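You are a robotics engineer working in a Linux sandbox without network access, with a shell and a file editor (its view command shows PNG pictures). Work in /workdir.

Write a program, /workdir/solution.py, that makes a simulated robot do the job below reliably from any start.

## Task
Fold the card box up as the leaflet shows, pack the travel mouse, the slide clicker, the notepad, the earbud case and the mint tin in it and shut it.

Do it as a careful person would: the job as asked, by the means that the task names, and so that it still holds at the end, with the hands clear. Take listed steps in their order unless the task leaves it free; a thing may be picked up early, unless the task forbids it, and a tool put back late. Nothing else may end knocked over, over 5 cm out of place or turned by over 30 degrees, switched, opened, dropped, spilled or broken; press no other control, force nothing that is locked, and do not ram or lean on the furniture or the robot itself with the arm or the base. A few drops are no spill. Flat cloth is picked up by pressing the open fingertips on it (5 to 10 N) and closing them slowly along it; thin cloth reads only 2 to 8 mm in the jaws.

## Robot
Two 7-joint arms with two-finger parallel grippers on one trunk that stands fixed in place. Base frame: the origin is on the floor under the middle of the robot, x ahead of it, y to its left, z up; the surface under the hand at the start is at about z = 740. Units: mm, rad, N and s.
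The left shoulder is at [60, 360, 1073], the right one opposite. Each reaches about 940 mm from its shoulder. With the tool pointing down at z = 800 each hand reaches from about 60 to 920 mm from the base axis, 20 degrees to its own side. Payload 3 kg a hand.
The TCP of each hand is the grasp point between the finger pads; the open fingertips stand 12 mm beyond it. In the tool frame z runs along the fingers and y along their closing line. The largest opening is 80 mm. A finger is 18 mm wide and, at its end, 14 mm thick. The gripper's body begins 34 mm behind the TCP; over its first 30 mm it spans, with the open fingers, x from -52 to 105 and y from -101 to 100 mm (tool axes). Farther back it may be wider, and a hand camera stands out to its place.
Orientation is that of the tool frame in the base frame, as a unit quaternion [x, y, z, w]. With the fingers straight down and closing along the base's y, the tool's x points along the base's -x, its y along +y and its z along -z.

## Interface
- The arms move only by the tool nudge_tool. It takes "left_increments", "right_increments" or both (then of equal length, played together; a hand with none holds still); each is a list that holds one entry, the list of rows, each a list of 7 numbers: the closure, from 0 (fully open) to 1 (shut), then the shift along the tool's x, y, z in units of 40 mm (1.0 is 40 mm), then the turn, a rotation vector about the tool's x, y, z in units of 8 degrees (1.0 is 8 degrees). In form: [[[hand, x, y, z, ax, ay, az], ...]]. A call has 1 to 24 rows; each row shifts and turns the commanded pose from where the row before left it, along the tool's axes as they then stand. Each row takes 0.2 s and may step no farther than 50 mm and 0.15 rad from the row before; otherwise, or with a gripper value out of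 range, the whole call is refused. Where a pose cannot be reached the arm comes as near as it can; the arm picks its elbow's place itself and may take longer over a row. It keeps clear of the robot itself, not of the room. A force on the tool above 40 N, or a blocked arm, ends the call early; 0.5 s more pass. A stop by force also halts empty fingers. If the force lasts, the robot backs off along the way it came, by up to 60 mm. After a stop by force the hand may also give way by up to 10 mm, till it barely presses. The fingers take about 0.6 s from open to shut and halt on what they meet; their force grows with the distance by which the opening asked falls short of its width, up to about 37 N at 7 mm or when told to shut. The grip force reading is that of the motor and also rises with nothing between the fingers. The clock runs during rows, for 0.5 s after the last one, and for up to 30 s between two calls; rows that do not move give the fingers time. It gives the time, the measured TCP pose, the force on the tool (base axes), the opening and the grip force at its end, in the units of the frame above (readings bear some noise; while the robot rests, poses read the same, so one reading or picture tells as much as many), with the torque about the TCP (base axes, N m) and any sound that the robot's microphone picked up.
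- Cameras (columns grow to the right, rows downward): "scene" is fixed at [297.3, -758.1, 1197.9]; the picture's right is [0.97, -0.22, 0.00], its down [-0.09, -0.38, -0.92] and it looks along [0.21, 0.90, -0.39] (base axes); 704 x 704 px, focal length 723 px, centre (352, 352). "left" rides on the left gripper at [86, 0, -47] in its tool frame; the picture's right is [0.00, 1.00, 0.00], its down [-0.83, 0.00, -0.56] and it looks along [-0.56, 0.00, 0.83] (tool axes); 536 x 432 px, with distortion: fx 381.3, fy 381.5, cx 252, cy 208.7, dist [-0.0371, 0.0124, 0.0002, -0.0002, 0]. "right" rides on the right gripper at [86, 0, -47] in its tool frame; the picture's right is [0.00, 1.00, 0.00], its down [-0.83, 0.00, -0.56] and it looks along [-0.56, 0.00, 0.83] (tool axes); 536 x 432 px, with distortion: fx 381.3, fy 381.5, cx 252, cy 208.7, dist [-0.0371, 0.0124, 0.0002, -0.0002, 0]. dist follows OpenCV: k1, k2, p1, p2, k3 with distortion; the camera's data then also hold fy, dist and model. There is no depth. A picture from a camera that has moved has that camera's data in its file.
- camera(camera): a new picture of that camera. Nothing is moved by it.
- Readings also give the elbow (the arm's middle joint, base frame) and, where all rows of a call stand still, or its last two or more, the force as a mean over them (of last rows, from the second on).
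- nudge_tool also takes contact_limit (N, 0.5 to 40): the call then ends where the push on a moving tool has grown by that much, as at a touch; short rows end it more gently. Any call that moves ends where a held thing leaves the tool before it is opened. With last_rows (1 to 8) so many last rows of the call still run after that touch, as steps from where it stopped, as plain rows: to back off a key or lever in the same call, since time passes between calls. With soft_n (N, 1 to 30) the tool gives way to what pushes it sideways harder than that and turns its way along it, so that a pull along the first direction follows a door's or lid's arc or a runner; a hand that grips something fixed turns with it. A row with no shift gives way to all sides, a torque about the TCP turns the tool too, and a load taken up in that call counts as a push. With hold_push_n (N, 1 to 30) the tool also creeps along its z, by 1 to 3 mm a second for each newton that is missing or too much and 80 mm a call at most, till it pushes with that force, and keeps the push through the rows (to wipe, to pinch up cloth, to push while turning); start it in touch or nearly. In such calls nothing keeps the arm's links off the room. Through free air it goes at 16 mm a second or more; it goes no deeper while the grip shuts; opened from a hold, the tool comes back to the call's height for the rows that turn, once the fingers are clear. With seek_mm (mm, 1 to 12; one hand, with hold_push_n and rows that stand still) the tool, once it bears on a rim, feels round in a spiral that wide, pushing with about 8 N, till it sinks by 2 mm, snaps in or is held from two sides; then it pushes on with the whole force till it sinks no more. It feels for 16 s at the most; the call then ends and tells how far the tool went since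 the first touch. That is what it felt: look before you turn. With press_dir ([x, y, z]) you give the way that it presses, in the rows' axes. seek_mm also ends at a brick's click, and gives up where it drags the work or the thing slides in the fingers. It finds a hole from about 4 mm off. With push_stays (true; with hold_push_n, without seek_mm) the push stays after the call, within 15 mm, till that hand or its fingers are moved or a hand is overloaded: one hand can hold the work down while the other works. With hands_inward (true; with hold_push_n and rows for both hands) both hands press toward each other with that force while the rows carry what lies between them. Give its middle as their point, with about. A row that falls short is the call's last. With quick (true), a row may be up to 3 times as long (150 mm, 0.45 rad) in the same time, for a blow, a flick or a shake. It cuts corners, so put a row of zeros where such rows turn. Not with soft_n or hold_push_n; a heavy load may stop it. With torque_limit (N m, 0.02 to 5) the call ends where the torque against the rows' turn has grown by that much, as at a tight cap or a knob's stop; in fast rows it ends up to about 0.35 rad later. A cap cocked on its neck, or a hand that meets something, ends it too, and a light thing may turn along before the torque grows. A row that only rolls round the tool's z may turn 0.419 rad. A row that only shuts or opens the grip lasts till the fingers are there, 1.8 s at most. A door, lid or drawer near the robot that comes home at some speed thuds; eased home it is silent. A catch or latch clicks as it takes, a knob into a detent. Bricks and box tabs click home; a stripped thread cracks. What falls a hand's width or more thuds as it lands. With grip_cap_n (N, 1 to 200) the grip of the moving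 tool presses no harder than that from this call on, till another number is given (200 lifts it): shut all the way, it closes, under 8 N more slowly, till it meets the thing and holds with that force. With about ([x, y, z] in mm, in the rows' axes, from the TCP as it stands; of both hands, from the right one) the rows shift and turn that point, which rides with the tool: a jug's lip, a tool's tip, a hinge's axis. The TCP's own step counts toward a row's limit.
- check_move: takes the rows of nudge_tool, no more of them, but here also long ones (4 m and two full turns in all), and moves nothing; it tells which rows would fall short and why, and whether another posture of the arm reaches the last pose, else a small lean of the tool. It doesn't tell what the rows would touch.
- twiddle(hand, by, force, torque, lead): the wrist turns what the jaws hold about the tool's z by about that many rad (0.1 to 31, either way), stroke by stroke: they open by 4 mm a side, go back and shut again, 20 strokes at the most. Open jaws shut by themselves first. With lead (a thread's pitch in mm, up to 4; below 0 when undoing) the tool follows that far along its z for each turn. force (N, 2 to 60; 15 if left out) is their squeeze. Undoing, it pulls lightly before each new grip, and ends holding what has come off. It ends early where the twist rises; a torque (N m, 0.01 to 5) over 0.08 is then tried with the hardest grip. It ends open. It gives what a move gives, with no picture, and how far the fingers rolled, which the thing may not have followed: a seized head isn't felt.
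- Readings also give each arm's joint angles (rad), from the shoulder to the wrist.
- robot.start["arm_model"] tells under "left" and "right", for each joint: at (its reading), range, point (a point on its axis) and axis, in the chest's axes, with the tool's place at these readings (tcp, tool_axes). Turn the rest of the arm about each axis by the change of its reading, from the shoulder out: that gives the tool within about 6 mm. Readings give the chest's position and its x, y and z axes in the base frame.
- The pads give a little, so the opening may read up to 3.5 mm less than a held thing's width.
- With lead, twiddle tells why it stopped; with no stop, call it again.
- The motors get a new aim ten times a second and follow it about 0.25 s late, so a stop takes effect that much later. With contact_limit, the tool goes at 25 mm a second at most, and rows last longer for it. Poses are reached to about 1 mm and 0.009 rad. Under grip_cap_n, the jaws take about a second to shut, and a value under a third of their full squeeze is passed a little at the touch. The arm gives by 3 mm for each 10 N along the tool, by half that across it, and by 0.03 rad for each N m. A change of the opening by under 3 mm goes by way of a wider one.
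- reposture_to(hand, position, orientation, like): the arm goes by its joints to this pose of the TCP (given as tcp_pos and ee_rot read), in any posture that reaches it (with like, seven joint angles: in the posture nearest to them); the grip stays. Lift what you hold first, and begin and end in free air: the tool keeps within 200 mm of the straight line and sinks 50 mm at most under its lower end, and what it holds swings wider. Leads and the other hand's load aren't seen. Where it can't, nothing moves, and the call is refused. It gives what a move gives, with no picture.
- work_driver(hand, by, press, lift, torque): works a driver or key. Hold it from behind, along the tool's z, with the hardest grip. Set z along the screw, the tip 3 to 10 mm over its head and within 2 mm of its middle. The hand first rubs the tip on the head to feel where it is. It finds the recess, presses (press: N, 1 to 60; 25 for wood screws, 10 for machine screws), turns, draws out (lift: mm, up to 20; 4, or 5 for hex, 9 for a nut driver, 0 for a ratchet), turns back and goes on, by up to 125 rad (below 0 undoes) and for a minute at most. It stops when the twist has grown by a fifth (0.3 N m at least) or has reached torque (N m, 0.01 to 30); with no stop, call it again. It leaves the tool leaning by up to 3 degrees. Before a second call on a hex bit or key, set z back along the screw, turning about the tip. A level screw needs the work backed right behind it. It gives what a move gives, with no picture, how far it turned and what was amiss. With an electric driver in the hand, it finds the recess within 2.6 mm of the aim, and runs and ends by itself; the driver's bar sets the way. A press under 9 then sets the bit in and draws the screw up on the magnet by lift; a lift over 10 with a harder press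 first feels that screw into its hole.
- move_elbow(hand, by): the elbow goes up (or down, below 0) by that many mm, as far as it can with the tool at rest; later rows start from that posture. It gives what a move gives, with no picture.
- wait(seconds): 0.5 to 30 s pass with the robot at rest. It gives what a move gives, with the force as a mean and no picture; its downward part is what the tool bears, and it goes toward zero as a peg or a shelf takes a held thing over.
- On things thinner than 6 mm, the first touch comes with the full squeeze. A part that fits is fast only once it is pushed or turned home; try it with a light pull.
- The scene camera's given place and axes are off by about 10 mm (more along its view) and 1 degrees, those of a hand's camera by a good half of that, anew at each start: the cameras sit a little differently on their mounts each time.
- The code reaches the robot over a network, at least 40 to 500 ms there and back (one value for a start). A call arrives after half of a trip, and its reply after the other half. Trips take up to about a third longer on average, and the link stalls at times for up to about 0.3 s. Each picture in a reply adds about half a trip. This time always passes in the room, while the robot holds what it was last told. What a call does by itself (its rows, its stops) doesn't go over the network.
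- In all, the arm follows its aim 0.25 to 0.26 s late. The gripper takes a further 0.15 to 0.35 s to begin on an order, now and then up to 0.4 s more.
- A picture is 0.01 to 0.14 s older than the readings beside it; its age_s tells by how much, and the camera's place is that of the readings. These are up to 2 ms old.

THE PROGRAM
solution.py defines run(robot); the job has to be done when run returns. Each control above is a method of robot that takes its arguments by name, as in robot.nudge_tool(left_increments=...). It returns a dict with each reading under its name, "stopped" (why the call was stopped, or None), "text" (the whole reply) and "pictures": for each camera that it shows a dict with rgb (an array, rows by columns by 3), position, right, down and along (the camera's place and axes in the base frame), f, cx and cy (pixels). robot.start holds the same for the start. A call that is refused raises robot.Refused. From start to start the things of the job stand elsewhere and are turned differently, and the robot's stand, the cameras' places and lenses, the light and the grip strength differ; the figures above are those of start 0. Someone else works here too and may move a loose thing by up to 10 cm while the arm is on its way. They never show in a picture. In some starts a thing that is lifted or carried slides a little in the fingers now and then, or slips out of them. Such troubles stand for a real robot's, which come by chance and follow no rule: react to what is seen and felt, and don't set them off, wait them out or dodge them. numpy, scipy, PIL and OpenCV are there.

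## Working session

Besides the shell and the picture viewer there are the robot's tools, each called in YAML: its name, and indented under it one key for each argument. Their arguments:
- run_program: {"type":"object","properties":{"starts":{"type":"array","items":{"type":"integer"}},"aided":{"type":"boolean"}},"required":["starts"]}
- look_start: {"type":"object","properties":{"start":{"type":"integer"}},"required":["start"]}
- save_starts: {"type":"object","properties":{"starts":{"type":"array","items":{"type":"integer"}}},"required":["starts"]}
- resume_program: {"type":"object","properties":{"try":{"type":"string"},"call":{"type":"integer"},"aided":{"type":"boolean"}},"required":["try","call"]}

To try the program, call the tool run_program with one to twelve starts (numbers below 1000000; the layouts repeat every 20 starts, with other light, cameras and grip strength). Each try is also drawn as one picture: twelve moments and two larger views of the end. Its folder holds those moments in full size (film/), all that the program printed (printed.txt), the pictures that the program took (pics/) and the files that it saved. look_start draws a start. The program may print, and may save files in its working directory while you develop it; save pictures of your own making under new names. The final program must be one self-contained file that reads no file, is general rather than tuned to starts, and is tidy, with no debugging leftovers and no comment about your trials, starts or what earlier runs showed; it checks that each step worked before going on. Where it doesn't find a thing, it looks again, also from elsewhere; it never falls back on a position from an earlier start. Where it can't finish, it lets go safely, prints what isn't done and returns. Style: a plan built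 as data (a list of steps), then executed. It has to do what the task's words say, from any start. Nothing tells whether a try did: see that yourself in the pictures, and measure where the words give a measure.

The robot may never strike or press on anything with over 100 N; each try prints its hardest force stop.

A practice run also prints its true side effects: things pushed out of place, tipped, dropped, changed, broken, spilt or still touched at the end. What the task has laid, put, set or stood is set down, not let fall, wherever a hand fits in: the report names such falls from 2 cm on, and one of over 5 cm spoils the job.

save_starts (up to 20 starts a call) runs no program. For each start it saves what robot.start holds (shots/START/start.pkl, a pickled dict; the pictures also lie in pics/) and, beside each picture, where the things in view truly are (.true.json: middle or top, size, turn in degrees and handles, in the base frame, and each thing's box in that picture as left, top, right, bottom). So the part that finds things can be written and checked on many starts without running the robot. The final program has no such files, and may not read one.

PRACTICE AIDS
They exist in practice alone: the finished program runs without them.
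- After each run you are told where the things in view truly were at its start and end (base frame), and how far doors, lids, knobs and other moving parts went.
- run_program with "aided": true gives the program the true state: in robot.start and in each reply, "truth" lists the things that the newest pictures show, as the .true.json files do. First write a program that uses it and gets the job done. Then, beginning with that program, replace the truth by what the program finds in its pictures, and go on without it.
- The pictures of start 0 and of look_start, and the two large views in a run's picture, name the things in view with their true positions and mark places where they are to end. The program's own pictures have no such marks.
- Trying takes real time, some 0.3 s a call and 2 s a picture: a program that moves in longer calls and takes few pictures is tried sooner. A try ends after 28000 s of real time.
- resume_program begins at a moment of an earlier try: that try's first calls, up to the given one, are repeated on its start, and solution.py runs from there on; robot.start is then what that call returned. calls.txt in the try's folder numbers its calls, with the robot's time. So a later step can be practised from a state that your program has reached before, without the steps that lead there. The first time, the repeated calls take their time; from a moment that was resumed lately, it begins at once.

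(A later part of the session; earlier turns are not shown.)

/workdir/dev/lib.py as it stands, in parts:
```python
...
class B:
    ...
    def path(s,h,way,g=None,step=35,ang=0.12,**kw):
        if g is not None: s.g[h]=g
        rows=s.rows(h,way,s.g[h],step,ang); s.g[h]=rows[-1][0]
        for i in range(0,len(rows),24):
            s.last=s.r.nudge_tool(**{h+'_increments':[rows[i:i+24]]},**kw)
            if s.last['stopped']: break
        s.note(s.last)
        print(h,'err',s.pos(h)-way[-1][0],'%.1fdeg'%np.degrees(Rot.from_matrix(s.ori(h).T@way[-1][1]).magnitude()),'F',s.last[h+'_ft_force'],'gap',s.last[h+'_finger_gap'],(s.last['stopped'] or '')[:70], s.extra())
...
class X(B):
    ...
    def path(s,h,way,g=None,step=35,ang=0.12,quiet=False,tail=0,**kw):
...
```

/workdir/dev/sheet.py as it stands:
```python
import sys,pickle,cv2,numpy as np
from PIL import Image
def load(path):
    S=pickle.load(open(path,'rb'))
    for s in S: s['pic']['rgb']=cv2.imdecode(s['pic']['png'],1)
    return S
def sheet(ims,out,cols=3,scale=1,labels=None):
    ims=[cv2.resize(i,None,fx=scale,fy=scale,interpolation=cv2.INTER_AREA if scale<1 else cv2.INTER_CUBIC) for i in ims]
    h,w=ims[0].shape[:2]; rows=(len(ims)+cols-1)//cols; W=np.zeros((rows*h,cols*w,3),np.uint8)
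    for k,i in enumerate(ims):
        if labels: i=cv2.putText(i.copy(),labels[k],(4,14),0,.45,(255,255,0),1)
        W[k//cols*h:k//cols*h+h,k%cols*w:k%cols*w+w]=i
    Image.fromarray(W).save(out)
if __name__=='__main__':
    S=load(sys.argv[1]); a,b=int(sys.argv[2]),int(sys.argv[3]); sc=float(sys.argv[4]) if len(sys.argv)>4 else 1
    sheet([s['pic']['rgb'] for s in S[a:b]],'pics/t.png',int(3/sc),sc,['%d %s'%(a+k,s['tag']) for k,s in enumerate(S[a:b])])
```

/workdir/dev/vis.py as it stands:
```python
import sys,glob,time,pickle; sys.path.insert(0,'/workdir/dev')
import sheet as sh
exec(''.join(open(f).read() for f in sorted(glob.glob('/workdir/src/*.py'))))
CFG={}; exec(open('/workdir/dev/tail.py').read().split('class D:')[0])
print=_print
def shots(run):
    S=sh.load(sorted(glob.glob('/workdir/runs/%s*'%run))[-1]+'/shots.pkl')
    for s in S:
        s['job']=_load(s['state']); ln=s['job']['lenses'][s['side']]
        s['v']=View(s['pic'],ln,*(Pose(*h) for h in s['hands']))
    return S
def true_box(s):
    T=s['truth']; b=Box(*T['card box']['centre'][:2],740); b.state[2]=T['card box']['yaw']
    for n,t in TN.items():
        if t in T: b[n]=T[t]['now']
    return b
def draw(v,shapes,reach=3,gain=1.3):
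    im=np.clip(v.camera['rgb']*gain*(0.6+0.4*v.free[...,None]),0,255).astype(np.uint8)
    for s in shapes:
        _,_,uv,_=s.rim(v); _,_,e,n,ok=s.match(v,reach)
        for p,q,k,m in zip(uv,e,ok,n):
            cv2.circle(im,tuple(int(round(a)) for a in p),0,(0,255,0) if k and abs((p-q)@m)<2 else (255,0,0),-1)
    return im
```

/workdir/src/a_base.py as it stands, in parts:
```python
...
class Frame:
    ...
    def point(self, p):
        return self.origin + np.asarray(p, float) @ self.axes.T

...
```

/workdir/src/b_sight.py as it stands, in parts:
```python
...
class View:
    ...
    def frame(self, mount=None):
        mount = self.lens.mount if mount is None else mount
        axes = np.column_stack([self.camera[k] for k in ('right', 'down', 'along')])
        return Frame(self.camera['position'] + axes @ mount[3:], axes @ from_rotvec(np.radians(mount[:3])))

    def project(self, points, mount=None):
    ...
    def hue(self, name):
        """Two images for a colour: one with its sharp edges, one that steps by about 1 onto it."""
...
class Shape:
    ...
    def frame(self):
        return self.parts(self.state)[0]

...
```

```bash
cd /workdir; for s in 36 26 42 29 34; do echo == $s; awk '/^17 /{f=1} /^22 /{f=0} f' runs/080_start$s/dev.txt | cut -c1-190 | grep -v 'see#' | head -50; done
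```

```text
== 36
17 pack the travel mouse call 402 t=922 box [412 -13   0]
  thing#35 travel mouse  0.79 moved [-3.4 -0.5 -0.9] err [-3.8 -0.6] tilt 0 z 754.0
  thing#36 travel mouse  1.00 moved [0.3 1.7 0.4] err [-0.7  0.3] tilt 0 z 757.0 in box [-34.4 -13.2]
  thing#37 travel mouse  0.98 moved [-1.8 -0.1 -1.2] err [-0.1 -0.6] tilt 0 z 757.0 in box [-59.2 -12.8]
18 pack the slide clicker call 425 t=969 box [412 -14   0]
  thing#38 slide clicker  0.76 moved [-0.2  0.5 -0.7] err [-2.1 -0.1] tilt 0 z 749.0
   ! 431 pick_up:1495 row 5 (right hand): the held thing left the tool; the commanded 
HITCH 432 [('pack', 1573), ('pick_up', 1496), ('check_grip', 1503)]
    . 432  box -0,2,1,0,0  R(99,-265,84 F0,-0,-2 g0)
pack the slide clicker: the slide clicker is not in the jaws
18 pack the slide clicker call 438 t=995 box [412 -13   0]
  thing#40 slide clicker  0.90 moved [-0.4  1.6  0.8] err [-1.4  0.2] tilt 0 z 749.0
  thing#41 slide clicker  0.93 moved [3.5 0.4 0. ] err [-1.  -0.4] tilt 0 z 752.0 in box [-18.1  57.1]
  thing#42 slide clicker  0.87 moved [-1.1  0.5 -0.8] err [-1.  -0.8] tilt 0 z 752.0 in box [-32.1  58.1]
19 pack the notepad call 460 t=1043 box [412 -14   0]
  thing#43 notepad  1.00 moved [-0.6 -0.   0. ] err [-1.  -0.9] tilt 0 z 750.0
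HITCH 464 [('pack', 1573), ('pick_up', 1492)]
    . 464  box 0,2,1,0,0  R(56,-374,32 F-1,-0,1 g70)
pack the notepad: the hand has met something on its way to the notepad
19 pack the notepad call 469 t=1062 box [412 -13   0]
  thing#45 notepad  0.86 moved [-69.6 -15.9  92.5] err [-1.5 -0.8] tilt 0 z 750.0
HITCH 472 [('pack', 1573), ('pick_up', 1478), ('draw_clear', 1781)]
    . 472  box -0,1,1,0,0  R(53,-376,87 F-1,1,1 g70)
pack the notepad: the hand cannot get at the notepad
19 pack the notepad call 477 t=1081 box [412 -13   0]
HITCH 478 [('pack', 1573), ('pick_up', 1478), ('draw_clear', 1781)]
    . 478  box -0,1,1,0,0 
pack the notepad: the hand cannot get at the notepad
19 pack the notepad call 481 t=1090 box [412 -13   0]
HITCH 482 [('pack', 1573), ('pick_up', 1478), ('draw_clear', 1781)]
    . 482  box -0,1,1,0,0 
pack the notepad: the hand cannot get at the notepad
19 pack the notepad call 485 t=1100 box [412 -13   0]
HITCH 486 [('pack', 1573), ('pick_up', 1478), ('draw_clear', 1781)]
    . 486  box -0,1,1,0,0 
pack the notepad: the hand cannot get at the notepad
UNDONE ['pack the notepad']
end t=1103 real 844 table 740.1 FW90 wt82 iw97 bw38 lf48 ns89 nfe90 nbe85 nw89 fs89 ffe90 fbe85 fw90
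== 26
17 pack the travel mouse call 501 t=1022 box [397 133   1]
  thing#53 travel mouse  0.78 moved [-2.2 -1.9  0.8] err [-1.8 -0.5] tilt 0 z 754.0
   ! 509 pick_up:1495 row 5 (right hand): the held thing left the tool; the commanded 
HITCH 510 [('pack', 1573), ('pick_up', 1496), ('check_grip', 1503)]
    . 510  box -0,1,1,-1,0  R(137,-328,84 F1,-1,-0 g0)
pack the travel mouse: the travel mouse is not in the jaws
17 pack the travel mouse call 515 t=1044 box [397 133   1]
  thing#55 travel mouse  0.83 moved [-0.3 15.2  1.1] err [-1.8 -1.4] tilt 0 z 754.0
  thing#56 travel mouse  0.85 moved [-0.2  0.  -1.2] err [-2.  -1.4] tilt 0 z 754.0
  thing#57 travel mouse  1.00 moved [ 3.2  0.9 -0.7] err [1.4 0.2] tilt 0 z 757.0 in box [-32.8 -15. ]
  thing#58 travel mouse  0.98 moved [0.4 0.8 0. ] err [1.7 0.6] tilt 0 z 757.0 in box [-56.4 -14.4]
18 pack the slide clicker call 541 t=1087 box [398 133   1]
  drawn clear slide clicker [22.5 39. ]
  thing#59 slide clicker  0.83 moved [ 2.3 -0.4 -0. ] err [1.3 1.1] tilt 0 z 749.0
HITCH 552 [('pack', 1573), ('pick_up', 1492)]
    . 552  box -1,1,1,-1,0  R(-4,-315,31 F-0,-0,2 g52)
pack the slide clicker: the hand has met something on its way to the slide clicker
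18 pack the slide clicker call 558 t=1121 box [397 133   1]
  thing#61 slide clicker  0.78 moved [0.7 0.8 0.2] err [2.  1.9] tilt 0 z 749.0
HITCH 564 [('pack', 1573), ('pick_up', 1492)]
    . 564  box -0,1,1,-1,0  R(-1,-313,31 F1,-0,1 g52)
pack the slide clicker: the hand has met something on its way to the slide clicker
18 pack the slide clicker call 569 t=1141 box [397 132   1]
  thing#63 slide clicker  0.82 moved [-0.3 -0.4 -0.1] err [2.7 1.5] tilt 0 z 749.0
HITCH 575 [('pack', 1573), ('pick_up', 1492)]
    . 575  box 0,2,1,-1,0  R(-2,-314,31 F1,0,1 g52)
pack the slide clicker: the hand has met something on its way to the slide clicker
18 pack the slide clicker call 580 t=1163 box [397 133   1]
  thing#65 slide clicker  0.80 moved [-0.2  0.3  0.1] err [2.5 1.8] tilt 0 z 749.0
HITCH 586 [('pack', 1573), ('pick_up', 1492)]
    . 586  box 0,1,1,-1,0  R(-5,-310,31 F0,-0,2 g52)
pack the slide clicker: the hand has met something on its way to the slide clicker
18 pack the slide clicker call 591 t=1183 box [397 133   1]
  thing#67 slide clicker  0.83 moved [-0.  -0.2  0.2] err [2.4 1.6] tilt 0 z 749.0
HITCH 597 [('pack', 1573), ('pick_up', 1492)]
    . 597  box 0,1,1,-1,0  R(-3,-311,31 F-0,1,0 g52)
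pack the slide clicker: the hand has met something on its way to the slide clicker
UNDONE ['pack the slide clicker']
end t=1199 real 954 table 740.1 FW89 wt83 iw96 bw43 lf48 ns89 nfe90 nbe85 nw94 fs89 ffe90 fbe85 fw90
== 42
17 pack the travel mouse call 428 t=926 box [512 172   0]
  thing#37 travel mouse  0.80 moved [-1.  -2.3  0.1] err [ 1.9 -3.7] tilt 0 z 754.0
   ! 441 view_from:760  (row 13: the arm is stretched; short by 4.0 mm and 0.052 rad)
   ! 442 view_from:760  (row 1: the arm is stretched; short by 5.0 mm and 0.052 rad)
   ! 443 view_from:760  (row 1: the arm is stretched; short by 5.0 mm and 0.035 rad)
   ! 444 view_from:760  (row 1: the arm is stretched; short by 9.0 mm and 0.087 rad)
   ! 445 view_from:760  (row 1: the arm is stretched; short by 9.0 mm and 0.087 rad)
  thing#38 travel mouse  1.00 moved [ 0.8  4.4 -1. ] err [1.5 0.3] tilt 0 z 757.0 in box [-35.3 -12.5]
   ! 452 view_from:760  (row 7: the arm is stretched; short by 11.0 mm and 0.052 rad)
  thing#39 travel mouse  1.00 moved [1.1 0.3 0.4] err [2.  0.5] tilt 0 z 757.0 in box [-55.8 -12. ]
18 pack the slide clicker call 453 t=973 box [513 173   0]
  drawn clear slide clicker [49.8 41.8]
  thing#40 slide clicker  0.71 moved [-0.   0.6 -0.6] err [2.1 0.8] tilt 0 z 749.0
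   ! 466 carry_low:1528 row 11 (right hand): the held thing left the tool; the commanded
HITCH 467 [('pack', 1578), ('check_grip', 1503)]
    . 467  box -1,0,1,-0,0  R(-21,54,84 F0,-0,0 g0)
pack the slide clicker: the slide clicker is not in the jaws
18 pack the slide clicker call 471 t=1012 box [511 172   0]
  thing#42 slide clicker FAILED 0.20 moved [0. 0. 0.] err [-38.1 249. ] tilt 0 z 749.0 in box [-20.2  55.3]
  thing#44 slide clicker  0.89 moved [-2.7 -0.9  0.5] err [-0.4 -0.4] tilt 0 z 749.0
HITCH 481 [('pack', 1573), ('pick_up', 1494), ('check_grip', 1503)]
    . 481  box 1,1,1,-0,0  R(16,-194,19 F-1,-1,0 g0)
pack the slide clicker: the slide clicker is not in the jaws
18 pack the slide clicker call 485 t=1038 box [511 172   0]
  thing#46 slide clicker FAILED 0.23 moved [0. 0. 0.] err [ 49.3 -80. ] tilt 0 z 749.0
  drawn clear slide clicker [-15.6 -88.6]
  thing#49 slide clicker  0.74 moved [-0.2 -1.9 -0.4] err [ 1.9 -1. ] tilt 0 z 749.0
   ! 509 view_from:760  (row 21: the arm is stretched; short by 3.0 mm and 0.087 rad)
   ! 510 view_from:760  (row 1: the arm is stretched; short by 3.0 mm and 0.052 rad)
   ! 511 view_from:760  (row 2: the arm is stretched; short by 3.0 mm and 0.052 rad)
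   ! 512 view_from:760  (row 1: the arm is stretched; short by 4.0 mm and 0.087 rad)
   ! 513 view_from:760  (row 1: the arm is stretched; short by 5.0 mm and 0.07 rad)
  thing#50 slide clicker  0.78 moved [-1.5 -0.5  1.6] err [-0.4 -0.8] tilt 0 z 752.0 in box [-20.9  54.2]
   ! 520 view_from:760  (row 7: the arm is stretched; short by 11.0 mm and 0.07 rad)
  thing#51 slide clicker  0.93 moved [ 0.5  0.6 -0.5] err [ 1.  -0.3] tilt 0 z 752.0 in box [-31.4  55.2]
19 pack the notepad call 521 t=1105 box [513 173   0]
   ! 526 draw_clear:1452 row 2 (right hand): the force on the tool passed its limit at 40
HITCH 526 [('pack', 1573), ('pick_up', 1478), ('draw_clear', 1781)]
    . 526  box -1,0,1,-0,0  R(120,-321,32 F-1,0,2 g14)
pack the notepad: stopped in row 2 (right hand): the force on the tool passed its limit at 40 N (the readings are from after the stop); the commanded pose is now the measured one
19 pack the notepad call 534 t=1130 box [511 172   0]
  drawn clear notepad [23.5  8.6]
  thing#53 notepad  1.00 moved [0.8 0.3 0.2] err [1.  0.1] tilt 0 z 750.0
   ! 553 view_from:760  (row 7: the arm is stretched; short by 14.0 mm and 0.087 rad)
  thing#54 notepad  0.93 moved [1.2 1.7 0.5] err [2.6 0.9] tilt 0 z 753.0 in box [56.5  1.1]
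   ! 560 view_from:760  (row 11: the arm is stretched; short by 6.0 mm and 0.105 rad)
   ! 561 view_from:760  (row 1: the arm is stretched; short by 3.0 mm and 0.052 rad)
   ! 562 view_from:760  (row 1: the arm is stretched; short by 4.0 mm and 0.052 rad)
   ! 563 view_from:760  (row 1: the arm is stretched; short by 7.0 mm and 0.122 rad)
   ! 564 view_from:760  (row 1: the arm is stretched; short by 6.0 mm and 0.087 rad)
== 29
17 pack the travel mouse call 431 t=918 box [462 128   0]
  thing#36 travel mouse  0.93 moved [ 0.9 -0.1  0.6] err [1.5 0.4] tilt 0 z 754.0
  thing#37 travel mouse  1.00 moved [ 1.4  2.7 -0.3] err [0.7 0.2] tilt 0 z 757.0 in box [-34. -14.]
  thing#38 travel mouse  0.98 moved [0.2 0.8 0. ] err [-0.1  0.2] tilt 0 z 757.0 in box [-56.5 -13.3]
18 pack the slide clicker call 455 t=968 box [463 129   0]
  thing#39 slide clicker  0.91 moved [-1.   2.  -0.1] err [-0.9  2.1] tilt 0 z 749.0
  thing#40 slide clicker  0.87 moved [2.6 4.1 0. ] err [0.6 0.4] tilt 0 z 752.0 in box [-19.6  58.4]
  thing#41 slide clicker  0.79 moved [ 0.2 -0.2  1.3] err [0.4 0.2] tilt 0 z 752.0 in box [-30.3  57.5]
19 pack the notepad call 478 t=1012 box [462 131   0]
  thing#42 notepad FAILED 0.23 moved [0. 0. 0.] err [-0.5 -0.2] tilt 0 z 750.0
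  thing#44 notepad FAILED 0.25 moved [0. 0. 0.] err [0.5 0.5] tilt 0 z 750.0
  thing#46 notepad FAILED 0.13 moved [0. 0. 0.] err [0.7 0.7] tilt 0 z 750.0
  thing#48 notepad FAILED 0.20 moved [0. 0. 0.] err [0.5 0.6] tilt 0 z 750.0
  thing#50 notepad FAILED 0.11 moved [0. 0. 0.] err [0.7 0.8] tilt 0 z 750.0
  thing#52 notepad FAILED 0.19 moved [0. 0. 0.] err [0.9 0.7] tilt 0 z 750.0
HITCH 502 [('pack', 1573), ('pick_up', 1487)]
    . 502  box -0,-2,1,0,0 
pack the notepad: the notepad was not within the grasp
19 pack the notepad call 505 t=1059 box [462 130   0]
  thing#55 notepad FAILED 0.20 moved [0. 0. 0.] err [0.6 0.3] tilt 0 z 750.0
  thing#57 notepad FAILED 0.13 moved [0. 0. 0.] err [0.6 0.8] tilt 0 z 750.0
  thing#59 notepad  0.67 moved [ 1.5  0.1 -0.1] err [2.  0.5] tilt 0 z 750.0
  thing#60 notepad  0.87 moved [0.4 0.6 0.2] err [1.9 0.1] tilt 0 z 753.0 in box [57.1 -0.6]
  thing#61 notepad  1.00 moved [ 2.1  0.5 -0.8] err [1.3 1.3] tilt 0 z 753.0 in box [59.2 49.3]
20 pack the earbud case call 536 t=1120 box [463 131   0]
  drawn clear earbud case [34.5 28.9]
  thing#62 earbud case  1.01 moved [ 1.   2.4 -0.5] err [0.3 1.8] tilt 0 z 751.0
  thing#63 earbud case  0.98 moved [-1.5 -1.2 -0. ] err [ 0.  -0.2] tilt 0 z 754.0 in box [ 53.7 -23.4]
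21 pack the mint tin call 557 t=1165 box [463 132  -1]
  thing#64 mint tin  1.00 moved [1.1 0.2 0.4] err [ 0.7 -0.9] tilt 0 z 749.0
  thing#65 mint tin  1.01 moved [-0.3  1.3 -0.2] err [ 0.1 -0. ] tilt 0 z 752.0 in box [-1.4 -9.8]
== 34
17 pack the travel mouse call 387 t=880 box [558  19   0]
  thing#36 travel mouse  0.88 moved [ 0.5 -2.8 -0.6] err [ 0.2 -0.9] tilt 0 z 754.0
  thing#38 travel mouse  1.01 moved [-0.4  1.2  0.8] err [-0.2  0.2] tilt 0 z 757.0 in box [-33.2 -13. ]
  thing#40 travel mouse  1.01 moved [-0.7  0.8  0. ] err [0.3 0.2] tilt 0 z 757.0 in box [-57.9 -12.3]
18 pack the slide clicker call 412 t=937 box [559  17   0]
  thing#41 slide clicker  0.80 moved [ 0.6  0.3 -0.5] err [-0.   0.9] tilt 0 z 749.0
  thing#43 slide clicker  0.93 moved [-0.8  1.5 -1.5] err [-0.1  1.7] tilt 0 z 752.0 in box [-22.9  57.4]
  thing#45 slide clicker  0.75 moved [-1.7 -2.   2.4] err [-0.9 -0.3] tilt 0 z 752.0 in box [-32.7  55.6]
19 pack the notepad call 436 t=988 box [559  17   0]
  thing#46 notepad  1.00 moved [ 0.3  0.6 -0. ] err [-0.4  0.7] tilt 0 z 750.0
  thing#48 notepad  0.77 moved [-0.6  1.5 -0.1] err [-0.1  1. ] tilt 0 z 753.0 in box [56.3  1.2]
  thing#50 notepad  1.01 moved [ 0.4  1.7 -0.3] err [-0.5  1.5] tilt 0 z 753.0 in box [56.9 50.7]
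20 pack the earbud case call 460 t=1039 box [559  17   0]
  thing#51 earbud case  1.01 moved [-0.5  0.7 -0.3] err [-1.7  0.9] tilt 0 z 751.0
  thing#53 earbud case  0.86 moved [ 1.  -1.4 -0.3] err [-0.8  0.5] tilt 0 z 754.0 in box [ 55.7 -18.3]
21 pack the mint tin call 476 t=1075 box [560  15  -1]
  thing#54 mint tin  1.00 moved [-0.4  1.  -0.2] err [-0.9  1. ] tilt 0 z 749.0
HITCH 480 [('pack', 1573), ('pick_up', 1492)]
    . 480  box 0,2,1,1,0  R(162,-162,31 F1,-1,2 g80)
pack the mint tin: the hand has met something on its way to the mint tin
21 pack the mint tin call 485 t=1093 box [559  16  -1]
  thing#56 mint tin  0.65 moved [-71.2 -25.6   5.7] err [-1.1  1.4] tilt 0 z 749.0
  thing#57 mint tin  1.00 moved [ 0.5  0.1 -0.1] err [-0.7  1.5] tilt 0 z 749.0
  thing#59 mint tin  0.92 moved [-0.6  1.5 -0.1] err [-0.8  2.3] tilt 0 z 752.0 in box [-1.8 -9. ]
```

```bash
cd /workdir; cat > /tmp/t5.py <<'EOF'
import sys; sys.path.insert(0,'/workdir/dev')
from vis import *
np.set_printoptions(precision=2,suppress=True,linewidth=200)
S=shots('080_start29'); ims=[];lab=[]
for i in (42,43,59):
    s=S[i]; job=object.__new__(Job); job.__dict__.update(s['job'])
    t=job.things['notepad']; v=s['v']
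    ims+=[draw(v,[t],gain=1.0), np.dstack([np.clip(v.hue('yellow')[1]*255,0,255).astype(np.uint8)]*3)]; lab+=['%d'%i,'like']
    uv=v.project(t.frame.point([[0,0,20],[40,0,0],[0,40,0],[-40,0,0]])).astype(int)
    print(i,v.lens.grey,[v.camera['rgb'][y,x] for x,y in uv],[v.soft[y,x]-v.soft[y,x,1] for x,y in uv])
sh.sheet(ims,'/tmp/a.png',4,0.9,lab)
EOF
python3 /tmp/t5.py
```

```text
42 [1.06 1.   0.86] [array([180, 156,  38], dtype=uint8), array([120, 113,  95], dtype=uint8), array([140, 132, 111], dtype=uint8), array([113, 107,  86], dtype=uint8)] [array([ 0.08,  0.  , -1.16], dtype=float32), array([ 0.  ,  0.  , -0.03], dtype=float32), array([ 0.01,  0.  , -0.02], dtype=float32), array([ 0.01,  0.  , -0.06], dtype=float32)]
43 [1.06 1.   0.86] [array([166, 146,  56], dtype=uint8), array([114, 108,  92], dtype=uint8), array([133, 124, 107], dtype=uint8), array([122, 114,  97], dtype=uint8)] [array([ 0.07,  0.  , -0.8 ], dtype=float32), array([ 0.  ,  0.  , -0.01], dtype=float32), array([ 0.01,  0.  , -0.  ], dtype=float32), array([ 0.01,  0.  , -0.02], dtype=float32)]
59 [1.06 1.   0.86] [array([168, 146,  35], dtype=uint8), array([113, 107,  89], dtype=uint8), array([135, 125, 106], dtype=uint8), array([103,  96,  77], dtype=uint8)] [array([ 0.08,  0.  , -1.24], dtype=float32), array([ 0.  ,  0.  , -0.04], dtype=float32), array([ 0.01,  0.  , -0.02], dtype=float32), array([ 0.01,  0.  , -0.07], dtype=float32)]
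```

View /tmp/a.png

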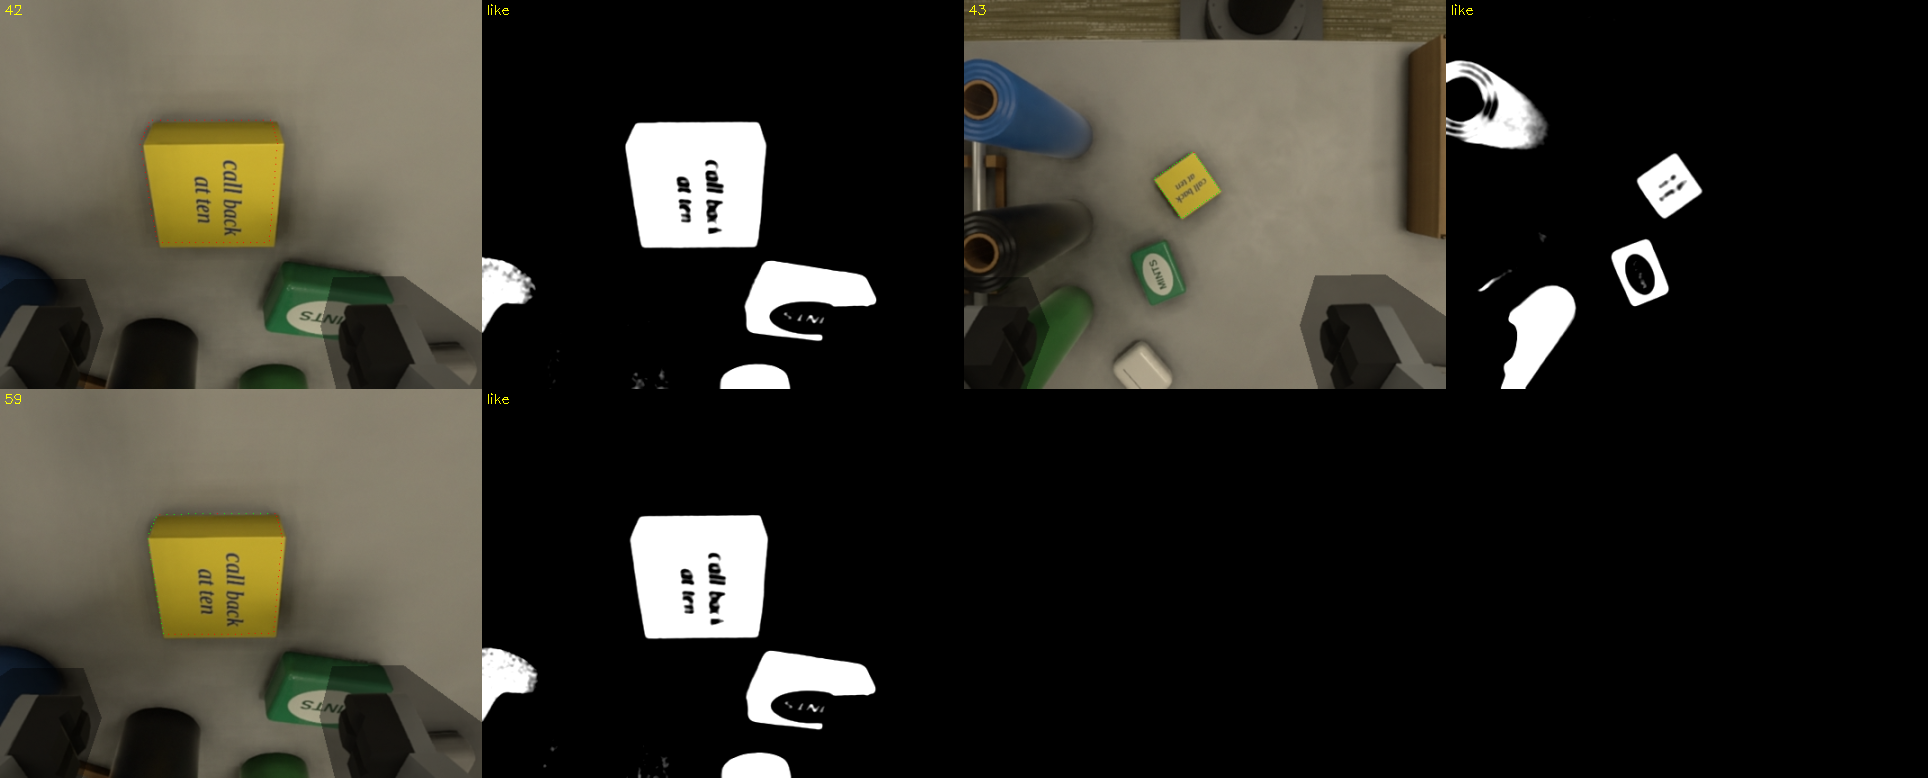

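```bash
cd /workdir; cat > /tmp/t6.py <<'EOF'
import sys; sys.path.insert(0,'/workdir/dev')
import pickle,glob,numpy as np
for r in sorted(glob.glob('runs/080_start*')):
    st=pickle.load(open(r+'/states.pkl','rb')); k=max(st); T=st[k]['T']
    j=st[k]['job']
    print(r[9:],*[ (n[:5],T[n]['size']) for n in ('travel mouse','slide clicker','notepad','earbud case','mint tin') if n in T], np.round(j['lenses']['right'][2]['mount'],1))
EOF
python3 /tmp/t6.py
```

```text
start21 ('trave', [54.0, 89.0, 28.0]) ('slide', [32.0, 100.0, 18.0]) ('notep', [50.0, 50.0, 20.0]) ('earbu', [56.0, 44.0, 22.0]) ('mint ', [60.0, 42.0, 19.0]) [ 0.2  0.6  0.3 -0.4 -2.7 -0.9]
start25 ('trave', [54.0, 89.0, 28.0]) ('slide', [32.0, 100.0, 18.0]) ('notep', [50.0, 50.0, 20.0]) ('earbu', [56.0, 44.0, 22.0]) ('mint ', [60.0, 42.0, 19.0]) [-0.   0.1 -0.1 -2.4  7.5  3.2]
start26 ('trave', [54.0, 89.0, 28.0]) ('slide', [32.0, 100.0, 18.0]) ('notep', [50.0, 50.0, 20.0]) ('earbu', [56.0, 44.0, 22.0]) ('mint ', [60.0, 42.0, 19.0]) [-0.4 -0.3  0.7  1.3  0.4 12. ]
start29 ('trave', [54.0, 89.0, 28.0]) ('slide', [32.0, 100.0, 18.0]) ('notep', [50.0, 50.0, 20.0]) ('earbu', [56.0, 44.0, 22.0]) ('mint ', [60.0, 42.0, 19.0]) [-0.2 -0.1  0.5  4.7  3.6  2.7]
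start30 ('trave', [54.0, 89.0, 28.0]) ('slide', [32.0, 100.0, 18.0]) ('notep', [50.0, 50.0, 20.0]) ('earbu', [56.0, 44.0, 22.0]) ('mint ', [60.0, 42.0, 19.0]) [-0.  -0.1  0.  -1.3 10.6  4.7]
start31 ('trave', [54.0, 89.0, 28.0]) ('slide', [32.0, 100.0, 18.0]) ('notep', [50.0, 50.0, 20.0]) ('earbu', [56.0, 44.0, 22.0]) ('mint ', [60.0, 42.0, 19.0]) [-0.5  0.2 -0.2 -0.9 -0.5 -3.6]
start33 ('trave', [54.0, 89.0, 28.0]) ('slide', [32.0, 100.0, 18.0]) ('notep', [50.0, 50.0, 20.0]) ('earbu', [56.0, 44.0, 22.0]) ('mint ', [60.0, 42.0, 19.0]) [-0.3  0.1 -0.4  1.7  1.7  0.5]
start34 ('trave', [54.0, 89.0, 28.0]) ('slide', [32.0, 100.0, 18.0]) ('notep', [50.0, 50.0, 20.0]) ('earbu', [56.0, 44.0, 22.0]) ('mint ', [60.0, 42.0, 19.0]) [-0.2  0.   0.3 -0.7 -1.5 16.8]
start36 ('trave', [54.0, 89.0, 28.0]) ('slide', [32.0, 100.0, 18.0]) ('notep', [50.0, 50.0, 20.0]) ('earbu', [56.0, 44.0, 22.0]) ('mint ', [60.0, 42.0, 19.0]) [-0.3  0.4  0.5  5.2 -2.4  6. ]
start39 ('trave', [54.0, 89.0, 28.0]) ('slide', [32.0, 100.0, 18.0]) ('notep', [50.0, 50.0, 20.0]) ('earbu', [56.0, 44.0, 22.0]) ('mint ', [60.0, 42.0, 19.0]) [ 0.5 -0.2 -0.3  0.4  4.2 -1. ]
start42 ('trave', [54.0, 89.0, 28.0]) ('slide', [32.0, 100.0, 18.0]) ('notep', [50.0, 50.0, 20.0]) ('earbu', [56.0, 44.0, 22.0]) ('mint ', [60.0, 42.0, 19.0]) [-0.1  0.1 -0.3 -6.7  0.2 -3.1]
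start52 ('trave', [54.0, 89.0, 28.0]) ('slide', [32.0, 100.0, 18.0]) ('notep', [50.0, 50.0, 20.0]) ('earbu', [56.0, 44.0, 22.0]) ('mint ', [60.0, 42.0, 19.0]) [ 0.  -0.2  0.4  1.3  2.8 -3.4]
```

```bash
cd /workdir; grep -E '^19 (52[0-9]|53[0-9]) ' runs/080_start42/log.txt | cut -d'|' -f1,3 | cut -c1-150; sed -n '1449,1456p' solution.py; echo; grep -E '^9 (24[6-9]|25[0-2]) ' runs/080_start25/log.txt | cut -c1-200;  sed -n '1192p;1220p;1231p' solution.py; grep -E '^10 (30[0-9]|31[0-2]) ' runs/080_start29/log.txt | cut -d'|' -f1,3| cut -c1-200; grep -E '^10 (2[4-6][0-9]) ' runs/080_start39/log.txt | cut -d'|' -f1,3| cut -c1-200
```

```text
19 522 1110 nudge_ draw_clear:1448 | [632,-150,788] [0.8,0.7,-0.5,1.9,0.5,0.6,1.5] F[-0,0,0] g0.0
19 523 1112 nudge_ draw_clear:1449 | [632,-150,772] [0.8,0.7,-0.5,1.9,0.6,0.6,1.5] F[-0,0,-1] g0.0
19 524 1114 nudge_ draw_clear:1451 | [632,-150,772] [0.8,0.7,-0.5,1.9,0.6,0.6,1.5] F[0,0,2] g0.0
19 525 1115 nudge_ draw_clear:1451 | [632,-150,772] [0.8,0.7,-0.5,1.9,0.6,0.6,1.5] F[-1,-1,5] g0.0
19 526 1116 nudge_ draw_clear:1452 | [635,-148,772] [0.8,0.7,-0.5,1.9,0.6,0.6,1.5] F[-1,0,2] g14.2
19 527 1117 nudge_ clear_hands:1644 | [635,-148,772] [0.8,0.7,-0.5,1.9,0.6,0.6,1.5] F[-0,0,0] g0.0
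19 528 1119 nudge_ clear_hands:1646 | [635,-148,772] [0.8,0.7,-0.5,1.9,0.6,0.6,1.5] F[0,-0,-0] g29.8
19 529 1120 nudge_ clear_hands:1650 | [635,-148,822] [0.9,0.6,-0.5,2,0.5,0.7,1.5] F[0,1,0] g29.8
19 530 1124 nudge_ park:748 | [400,-270,1020] [0.9,-0.7,-0.6,2.7,-0.4,1,0.6] F[-0,1,0] g79.4
19 531 1126 repost reposture:268 | [401,-270,1020] [0.2,-0.6,0,2.8,0,0.9,0.3] F[0,1,1] g79.4
19 532 1129 nudge_ view_from:760 | [400,-270,1020] [0.2,-0.6,0,2.7,0,0.9,0.3] F[-0,0,0] g79.4
19 533 1130 repost reposture:268 | [400,-270,1020] [0.2,-0.6,0,2.7,0,0.9,0.3] F[-0,-1,0] g79.4
19 535 1132 nudge_ park:748 | [400,-270,1020] [0.2,-0.6,0,2.7,0,0.9,0.3] F[1,1,-0] g79.4
19 536 1137 nudge_ draw_clear:1448 | [631,-150,788] [0.3,0.6,0,2,-0.1,0.5,1.9] F[-0,1,-1] g0.0
19 537 1140 nudge_ draw_clear:1449 | [632,-149,772] [0.4,0.7,-0,2,0,0.5,1.8] F[1,0,0] g0.0
19 538 1141 nudge_ draw_clear:1451 | [632,-149,772] [0.4,0.7,-0,2,0,0.5,1.8] F[1,0,3] g0.0
19 539 1143 nudge_ draw_clear:1451 | [632,-149,772] [0.4,0.7,-0,2,0,0.5,1.8] F[0,-0,4] g0.0
    if not arm.shift(-20 * UP, step=2, contact_limit=3):
        raise Hitch(f'the fingertips have not met the {name}')
    arm.press(6, 3)
    arm.shift(move, step=8, rest=1)
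    arm.shift(50 * UP)
    solid.state[:2] += move[:2]



9 246 500 nudge_ pin:922 | [370,404,755] [-0.1,0.3,0.1,2.9,0.2,-0.1,-1.9] F[-5,-0,27] g79.6 | [384,27,763] [1,0.5,-0.1,2.3,0.2,0.3,0.7] F[2,1,2] g2.8
9 247 503 nudge_ lift_front:1192 | [370,405,755] [-0.1,0.3,0.1,2.9,0.2,-0.1,-1.9] F[-4,1,28] g79.6 | [384,95,810] [1.3,0.8,-0.3,1.7,-0.1,1.3,1.1] F[-0,-5,3] g2.8
9 248 504 nudge_ lift_front:1192 | [370,405,755] [-0.1,0.3,0.1,2.9,0.2,-0.1,-1.9] F[-5,1,26] g79.6 | [384,95,810] [1.3,0.8,-0.3,1.7,-0.1,1.3,1.1] F[-0,-6,2] g2.8
9 249 505 nudge_ lift_front:1192 | [370,405,755] [-0.1,0.3,0.1,2.9,0.2,-0.1,-1.9] F[-4,2,27] g79.6 | [384,95,810] [1.3,0.8,-0.3,1.7,-0.1,1.3,1.1] F[-1,-5,2] g2.8
9 250 505 nudge_ lift_front:1192 | [370,405,755] [-0.1,0.3,0.1,2.9,0.2,-0.1,-1.9] F[-5,1,26] g79.6 | [384,95,810] [1.3,0.8,-0.3,1.7,-0.1,1.3,1.1] F[0,-6,2] g2.8
9 251 506 nudge_ lift_front:1192 | [370,405,755] [-0.1,0.3,0.1,2.9,0.2,-0.1,-1.9] F[-4,1,27] g79.6 | [384,95,810] [1.3,0.8,-0.3,1.7,-0.1,1.3,1.1] F[-1,-5,3] g2.8
9 252 508 nudge_ clear_hands:1644 | [370,405,755] [-0.1,0.3,0.1,2.9,0.2,-0.1,-1.9] F[0,1,3] g80.1 | [385,96,811] [0.8,0.8,0.3,1.7,-0.5,1.4,1.3] F[0,-1,1] g2.8
    right.go(*(held(wall, 90 + max(wall - 20, 0) / 2, 2) for wall in (10, 20, 30, 40, 50, 60, 70, 80, 88, 96)), rest=14)
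        right.go(rolling(90, inner, lean), step=5, rest=2)
        right.press(35, 34)
10 300 646 nudge_ roll_front:1231 | [468,60,770] [0.9,0.6,-0.1,2.1,0.1,0.5,0.7] F[0,-1,9] g9.2
10 301 648 nudge_ roll_front:1231 | [469,60,764] [0.9,0.6,-0.1,2,0.1,0.5,0.7] F[0,-0,8] g9.2
10 302 650 nudge_ roll_front:1231 | [469,60,761] [0.9,0.6,-0.1,2,0.1,0.4,0.7] F[-1,-2,15] g9.1
10 303 652 nudge_ roll_front:1231 | [469,60,761] [0.9,0.6,-0.1,2,0.1,0.4,0.7] F[-4,-4,24] g9.1
10 304 653 nudge_ roll_front:1231 | [470,60,760] [0.9,0.6,-0.1,2,0.1,0.4,0.7] F[-6,-8,30] g9.2
10 305 655 nudge_ roll_front:1231 | [470,60,760] [0.9,0.7,-0.1,2,0.1,0.4,0.7] F[-7,-8,32] g9.5
10 306 656 nudge_ roll_front:1231 | [470,60,759] [0.9,0.7,-0.1,2,0.1,0.4,0.7] F[-6,-8,32] g9.6
10 307 658 nudge_ roll_front:1231 | [470,61,759] [0.9,0.7,-0.1,2,0.1,0.4,0.7] F[-6,-9,31] g9.8
10 308 659 nudge_ roll_front:1231 | [470,61,759] [0.9,0.7,-0.1,2,0.1,0.4,0.7] F[-6,-8,32] g9.9
10 309 660 nudge_ roll_front:1231 | [471,61,759] [0.9,0.7,-0.1,2,0.1,0.4,0.7] F[-0,-1,4] g9.2
10 310 661 nudge_ clear_hands:1644 | [471,61,759] [0.9,0.7,-0.1,2,0.1,0.4,0.7] F[-0,-1,3] g9.2
10 311 663 nudge_ clear_hands:1646 | [470,61,759] [0.9,0.7,-0.1,2,0.1,0.4,0.7] F[-0,1,2] g39.5
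10 312 664 nudge_ clear_hands:1650 | [470,60,808] [0.9,0.5,-0.1,2.1,0.1,0.5,0.7] F[-1,-0,-1] g39.5
10 243 509 nudge_ roll_front:1202 | [400,-268,1020] [0.3,-0.6,-0,2.8,-0,0.9,0.3] F[1,1,-1] g79.4
10 244 510 nudge_ pin:921 | [400,-268,1020] [0.3,-0.6,-0,2.8,-0,0.9,0.3] F[0,-0,-0] g79.4
10 245 512 nudge_ pin:922 | [400,-268,1020] [0.3,-0.6,-0,2.8,-0,0.9,0.3] F[-1,0,-0] g79.4
10 246 513 nudge_ pin:925 | [400,-268,1020] [0.3,-0.6,-0,2.8,-0,0.9,0.3] F[0,-0,0] g79.4
10 247 515 nudge_ roll_front:1215 | [526,-52,868] [0.4,0.3,0.1,2.2,0.2,0.5,0.3] F[1,0,0] g61.7
10 248 517 nudge_ roll_front:1216 | [526,-53,829] [0.4,0.4,0.1,2.2,0.2,0.4,0.3] F[-1,0,-1] g61.7
10 249 520 nudge_ roll_front:1217 | [522,35,807] [0.3,0.6,0.4,2.1,0.5,0.2,0.1] F[1,-1,2] g61.7
10 250 522 nudge_ roll_front:1220 | [523,48,804] [0.3,0.6,0.4,2.1,0.5,0.2,0.1] F[-0,-4,4] g42.5
10 251 523 nudge_ roll_front:1220 | [523,50,802] [0.3,0.6,0.4,2.1,0.5,0.3,0.1] F[-5,-4,20] g41.3
10 252 524 nudge_ roll_front:1220 | [524,53,801] [0.5,0.6,0.2,2.1,0.4,0.3,0.3] F[-0,-3,5] g34.8
10 253 526 nudge_ clear_hands:1650 | [523,38,847] [0.5,0.5,0.2,2.1,0.4,0.4,0.3] F[0,-1,0] g34.3
10 254 528 nudge_ clear_hands:1650 | [523,38,847] [0.5,0.5,0.2,2.1,0.4,0.4,0.3] F[-0,0,-0] g34.3
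10 255 530 nudge_ park:748 | [401,-270,1022] [0.2,-0.6,0,2.7,0,0.9,0.2] F[1,1,1] g79.8
10 256 534 nudge_ park:748 | [401,-270,1022] [0.2,-0.6,0,2.7,0,1,0.2] F[-0,0,0] g79.8
10 257 537 nudge_ view_from:760 | [401,-270,1022] [0.2,-0.6,0,2.7,0,1,0.2] F[0,-0,1] g79.8
10 259 541 nudge_ roll_front:1202 | [401,-270,1022] [0.2,-0.6,0,2.7,0,1,0.2] F[0,-1,1] g79.8
10 260 542 nudge_ pin:921 | [401,-270,1022] [0.2,-0.6,0,2.7,0,1,0.2] F[0,-0,-0] g79.8
10 261 544 nudge_ pin:922 | [400,-270,1022] [0.2,-0.6,0,2.7,0,1,0.2] F[1,-0,-0] g79.8
10 262 546 nudge_ roll_front:1215 | [528,-49,861] [0.4,0.4,0.2,2.2,0.2,0.5,0.4] F[-0,0,0] g62.0
10 263 547 nudge_ roll_front:1216 | [530,-53,820] [0.4,0.4,0.2,2.2,0.2,0.4,0.3] F[1,-0,0] g62.0
10 264 550 nudge_ roll_front:1217 | [528,36,804] [0.2,0.6,0.5,2.1,0.4,0.2,0.1] F[1,-2,2] g62.0
10 265 552 nudge_ roll_front:1220 | [528,50,801] [0.2,0.7,0.5,2.1,0.4,0.2,0.2] F[0,-2,3] g42.9
10 266 554 nudge_ roll_front:1220 | [528,53,798] [0.3,0.7,0.4,2.1,0.4,0.2,0.2] F[-1,0,15] g41.2
10 267 555 nudge_ roll_front:1220 | [528,55,799] [0.5,0.6,0.2,2,0.3,0.3,0.4] F[-8,1,32] g35.3
10 268 556 nudge_ roll_front:1220 | [529,57,800] [0.6,0.6,0.1,2,0.2,0.4,0.5] F[0,0,2] g45.4
10 269 558 nudge_ clear_hands:1650 | [528,45,848] [0.6,0.5,0.1,2.1,0.2,0.5,0.5] F[-1,1,0] g26.3
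```

```bash
cd /workdir; for s in 31 25 26 42; do echo == $s; grep -A1 "HITCH.*lift_near" runs/080_start$s/dev.txt | cut -c1-170; done; grep -E '^1 (7[6-9]|8[0-6]) ' runs/080_start31/log.txt | cut -d'|' -f1,3| cut -c1-200; echo; for s in 21 33 34 30; do grep -E '^1 .*(hook|clasp)' runs/080_start$s/log.txt | cut -d'|' -f1,3| cut -c1-200 | tail -2; done
```

```text
== 31
HITCH 82 [('lift_near_side', 1086), ('clasp', 1055)]
    . 82  box 13,3,1,2,0  R(-96,-62,41 F0,-1,-0 g0)
--
HITCH 111 [('lift_near_side', 1086), ('clasp', 1055)]
    . 111  box 14,2,21,-0,8 ns20 fs3 R(-95,-60,44 F0,-0,0 g20)
== 25
HITCH 53 [('lift_near_side', 1086), ('clasp', 1055)]
    . 53  box 15,3,2,2,0  R(-96,-60,40 F0,-0,-0 g0)
== 26
HITCH 96 [('lift_near_side', 1086), ('clasp', 1055)]
    . 96  box 15,4,19,0,8 ns21 fs3 R(-94,-60,42 F-0,1,0 g19)
== 42
HITCH 82 [('lift_near_side', 1086), ('clasp', 1055)]
    . 82  box 13,3,20,0,8 ns21 fs3 R(-95,-61,43 F-0,-1,1 g19)
1 76 148 repost reposture:268 | [401,-270,1018] [0.2,-0.5,0,2.8,0,0.9,0.2] F[-0,-0,-1] g79.6
1 78 151 nudge_ park:748 | [401,-270,1018] [0.2,-0.5,0,2.8,0,0.9,0.2] F[-1,-0,0] g79.6
1 79 154 nudge_ hook:1048 | [391,1,806] [0.6,0.4,0.2,2.4,-1.1,0.3,0.2] F[-1,-0,0] g79.6
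1 80 156 nudge_ hook:1049 | [390,1,743] [0.7,0.5,0.1,2.3,-1.3,0.2,0.5] F[-0,0,3] g79.9
1 81 158 nudge_ hook:1050 | [413,-1,781] [0.6,0.5,0.2,2.3,-1.2,0.3,0.3] F[0,0,0] g80.0
1 82 160 nudge_ clasp:1053 | [413,-1,781] [0.6,0.5,0.1,2.3,-1.2,0.3,0.3] F[0,-1,-0] g0.0
1 83 162 nudge_ clear_hands:1650 | [398,0,828] [0.5,0.3,0.2,2.4,-1,0.3,0.1] F[-0,0,-1] g0.0
1 84 165 nudge_ park:748 | [400,-268,1021] [0.2,-0.6,0.1,2.7,0.1,0.9,0.2] F[0,-0,1] g79.9
1 85 168 nudge_ view_from:760 | [399,-268,1022] [0.2,-0.6,0.1,2.7,0.1,0.9,0.2] F[0,0,1] g79.9
1 86 169 repost reposture:268 | [400,-268,1021] [0.2,-0.6,0.1,2.7,0.1,0.9,0.2] F[-0,-0,0] g79.9

1 67 121 nudge_ hook:1050 | [321,2,783] [0.6,0.4,0.3,2.5,-1.3,0.3,0.6] F[0,0,-0] g79.9
1 68 122 nudge_ clasp:1053 | [322,3,783] [0.6,0.4,0.3,2.5,-1.3,0.3,0.6] F[0,1,0] g2.6
1 62 112 nudge_ hook:1050 | [367,47,780] [0.8,0.5,0.1,2.3,-1.1,0.3,0.3] F[-0,0,-2] g79.6
1 63 113 nudge_ clasp:1053 | [367,48,780] [0.8,0.5,0.1,2.3,-1.1,0.3,0.3] F[1,1,1] g2.6
1 64 129 nudge_ hook:1050 | [466,13,782] [0.6,0.5,0.1,2.2,-1,0.3,0.1] F[1,1,-0] g80.1
1 65 131 nudge_ clasp:1053 | [466,13,782] [0.6,0.5,0.1,2.2,-1,0.3,0.1] F[-1,0,-0] g2.7
1 77 159 nudge_ hook:1050 | [418,99,783] [0.9,0.6,-0,2.1,-0.8,0.3,0] F[-0,0,-0] g79.8
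1 78 161 nudge_ clasp:1053 | [419,99,783] [0.9,0.6,-0,2.1,-0.8,0.3,0] F[0,-1,0] g2.7
```

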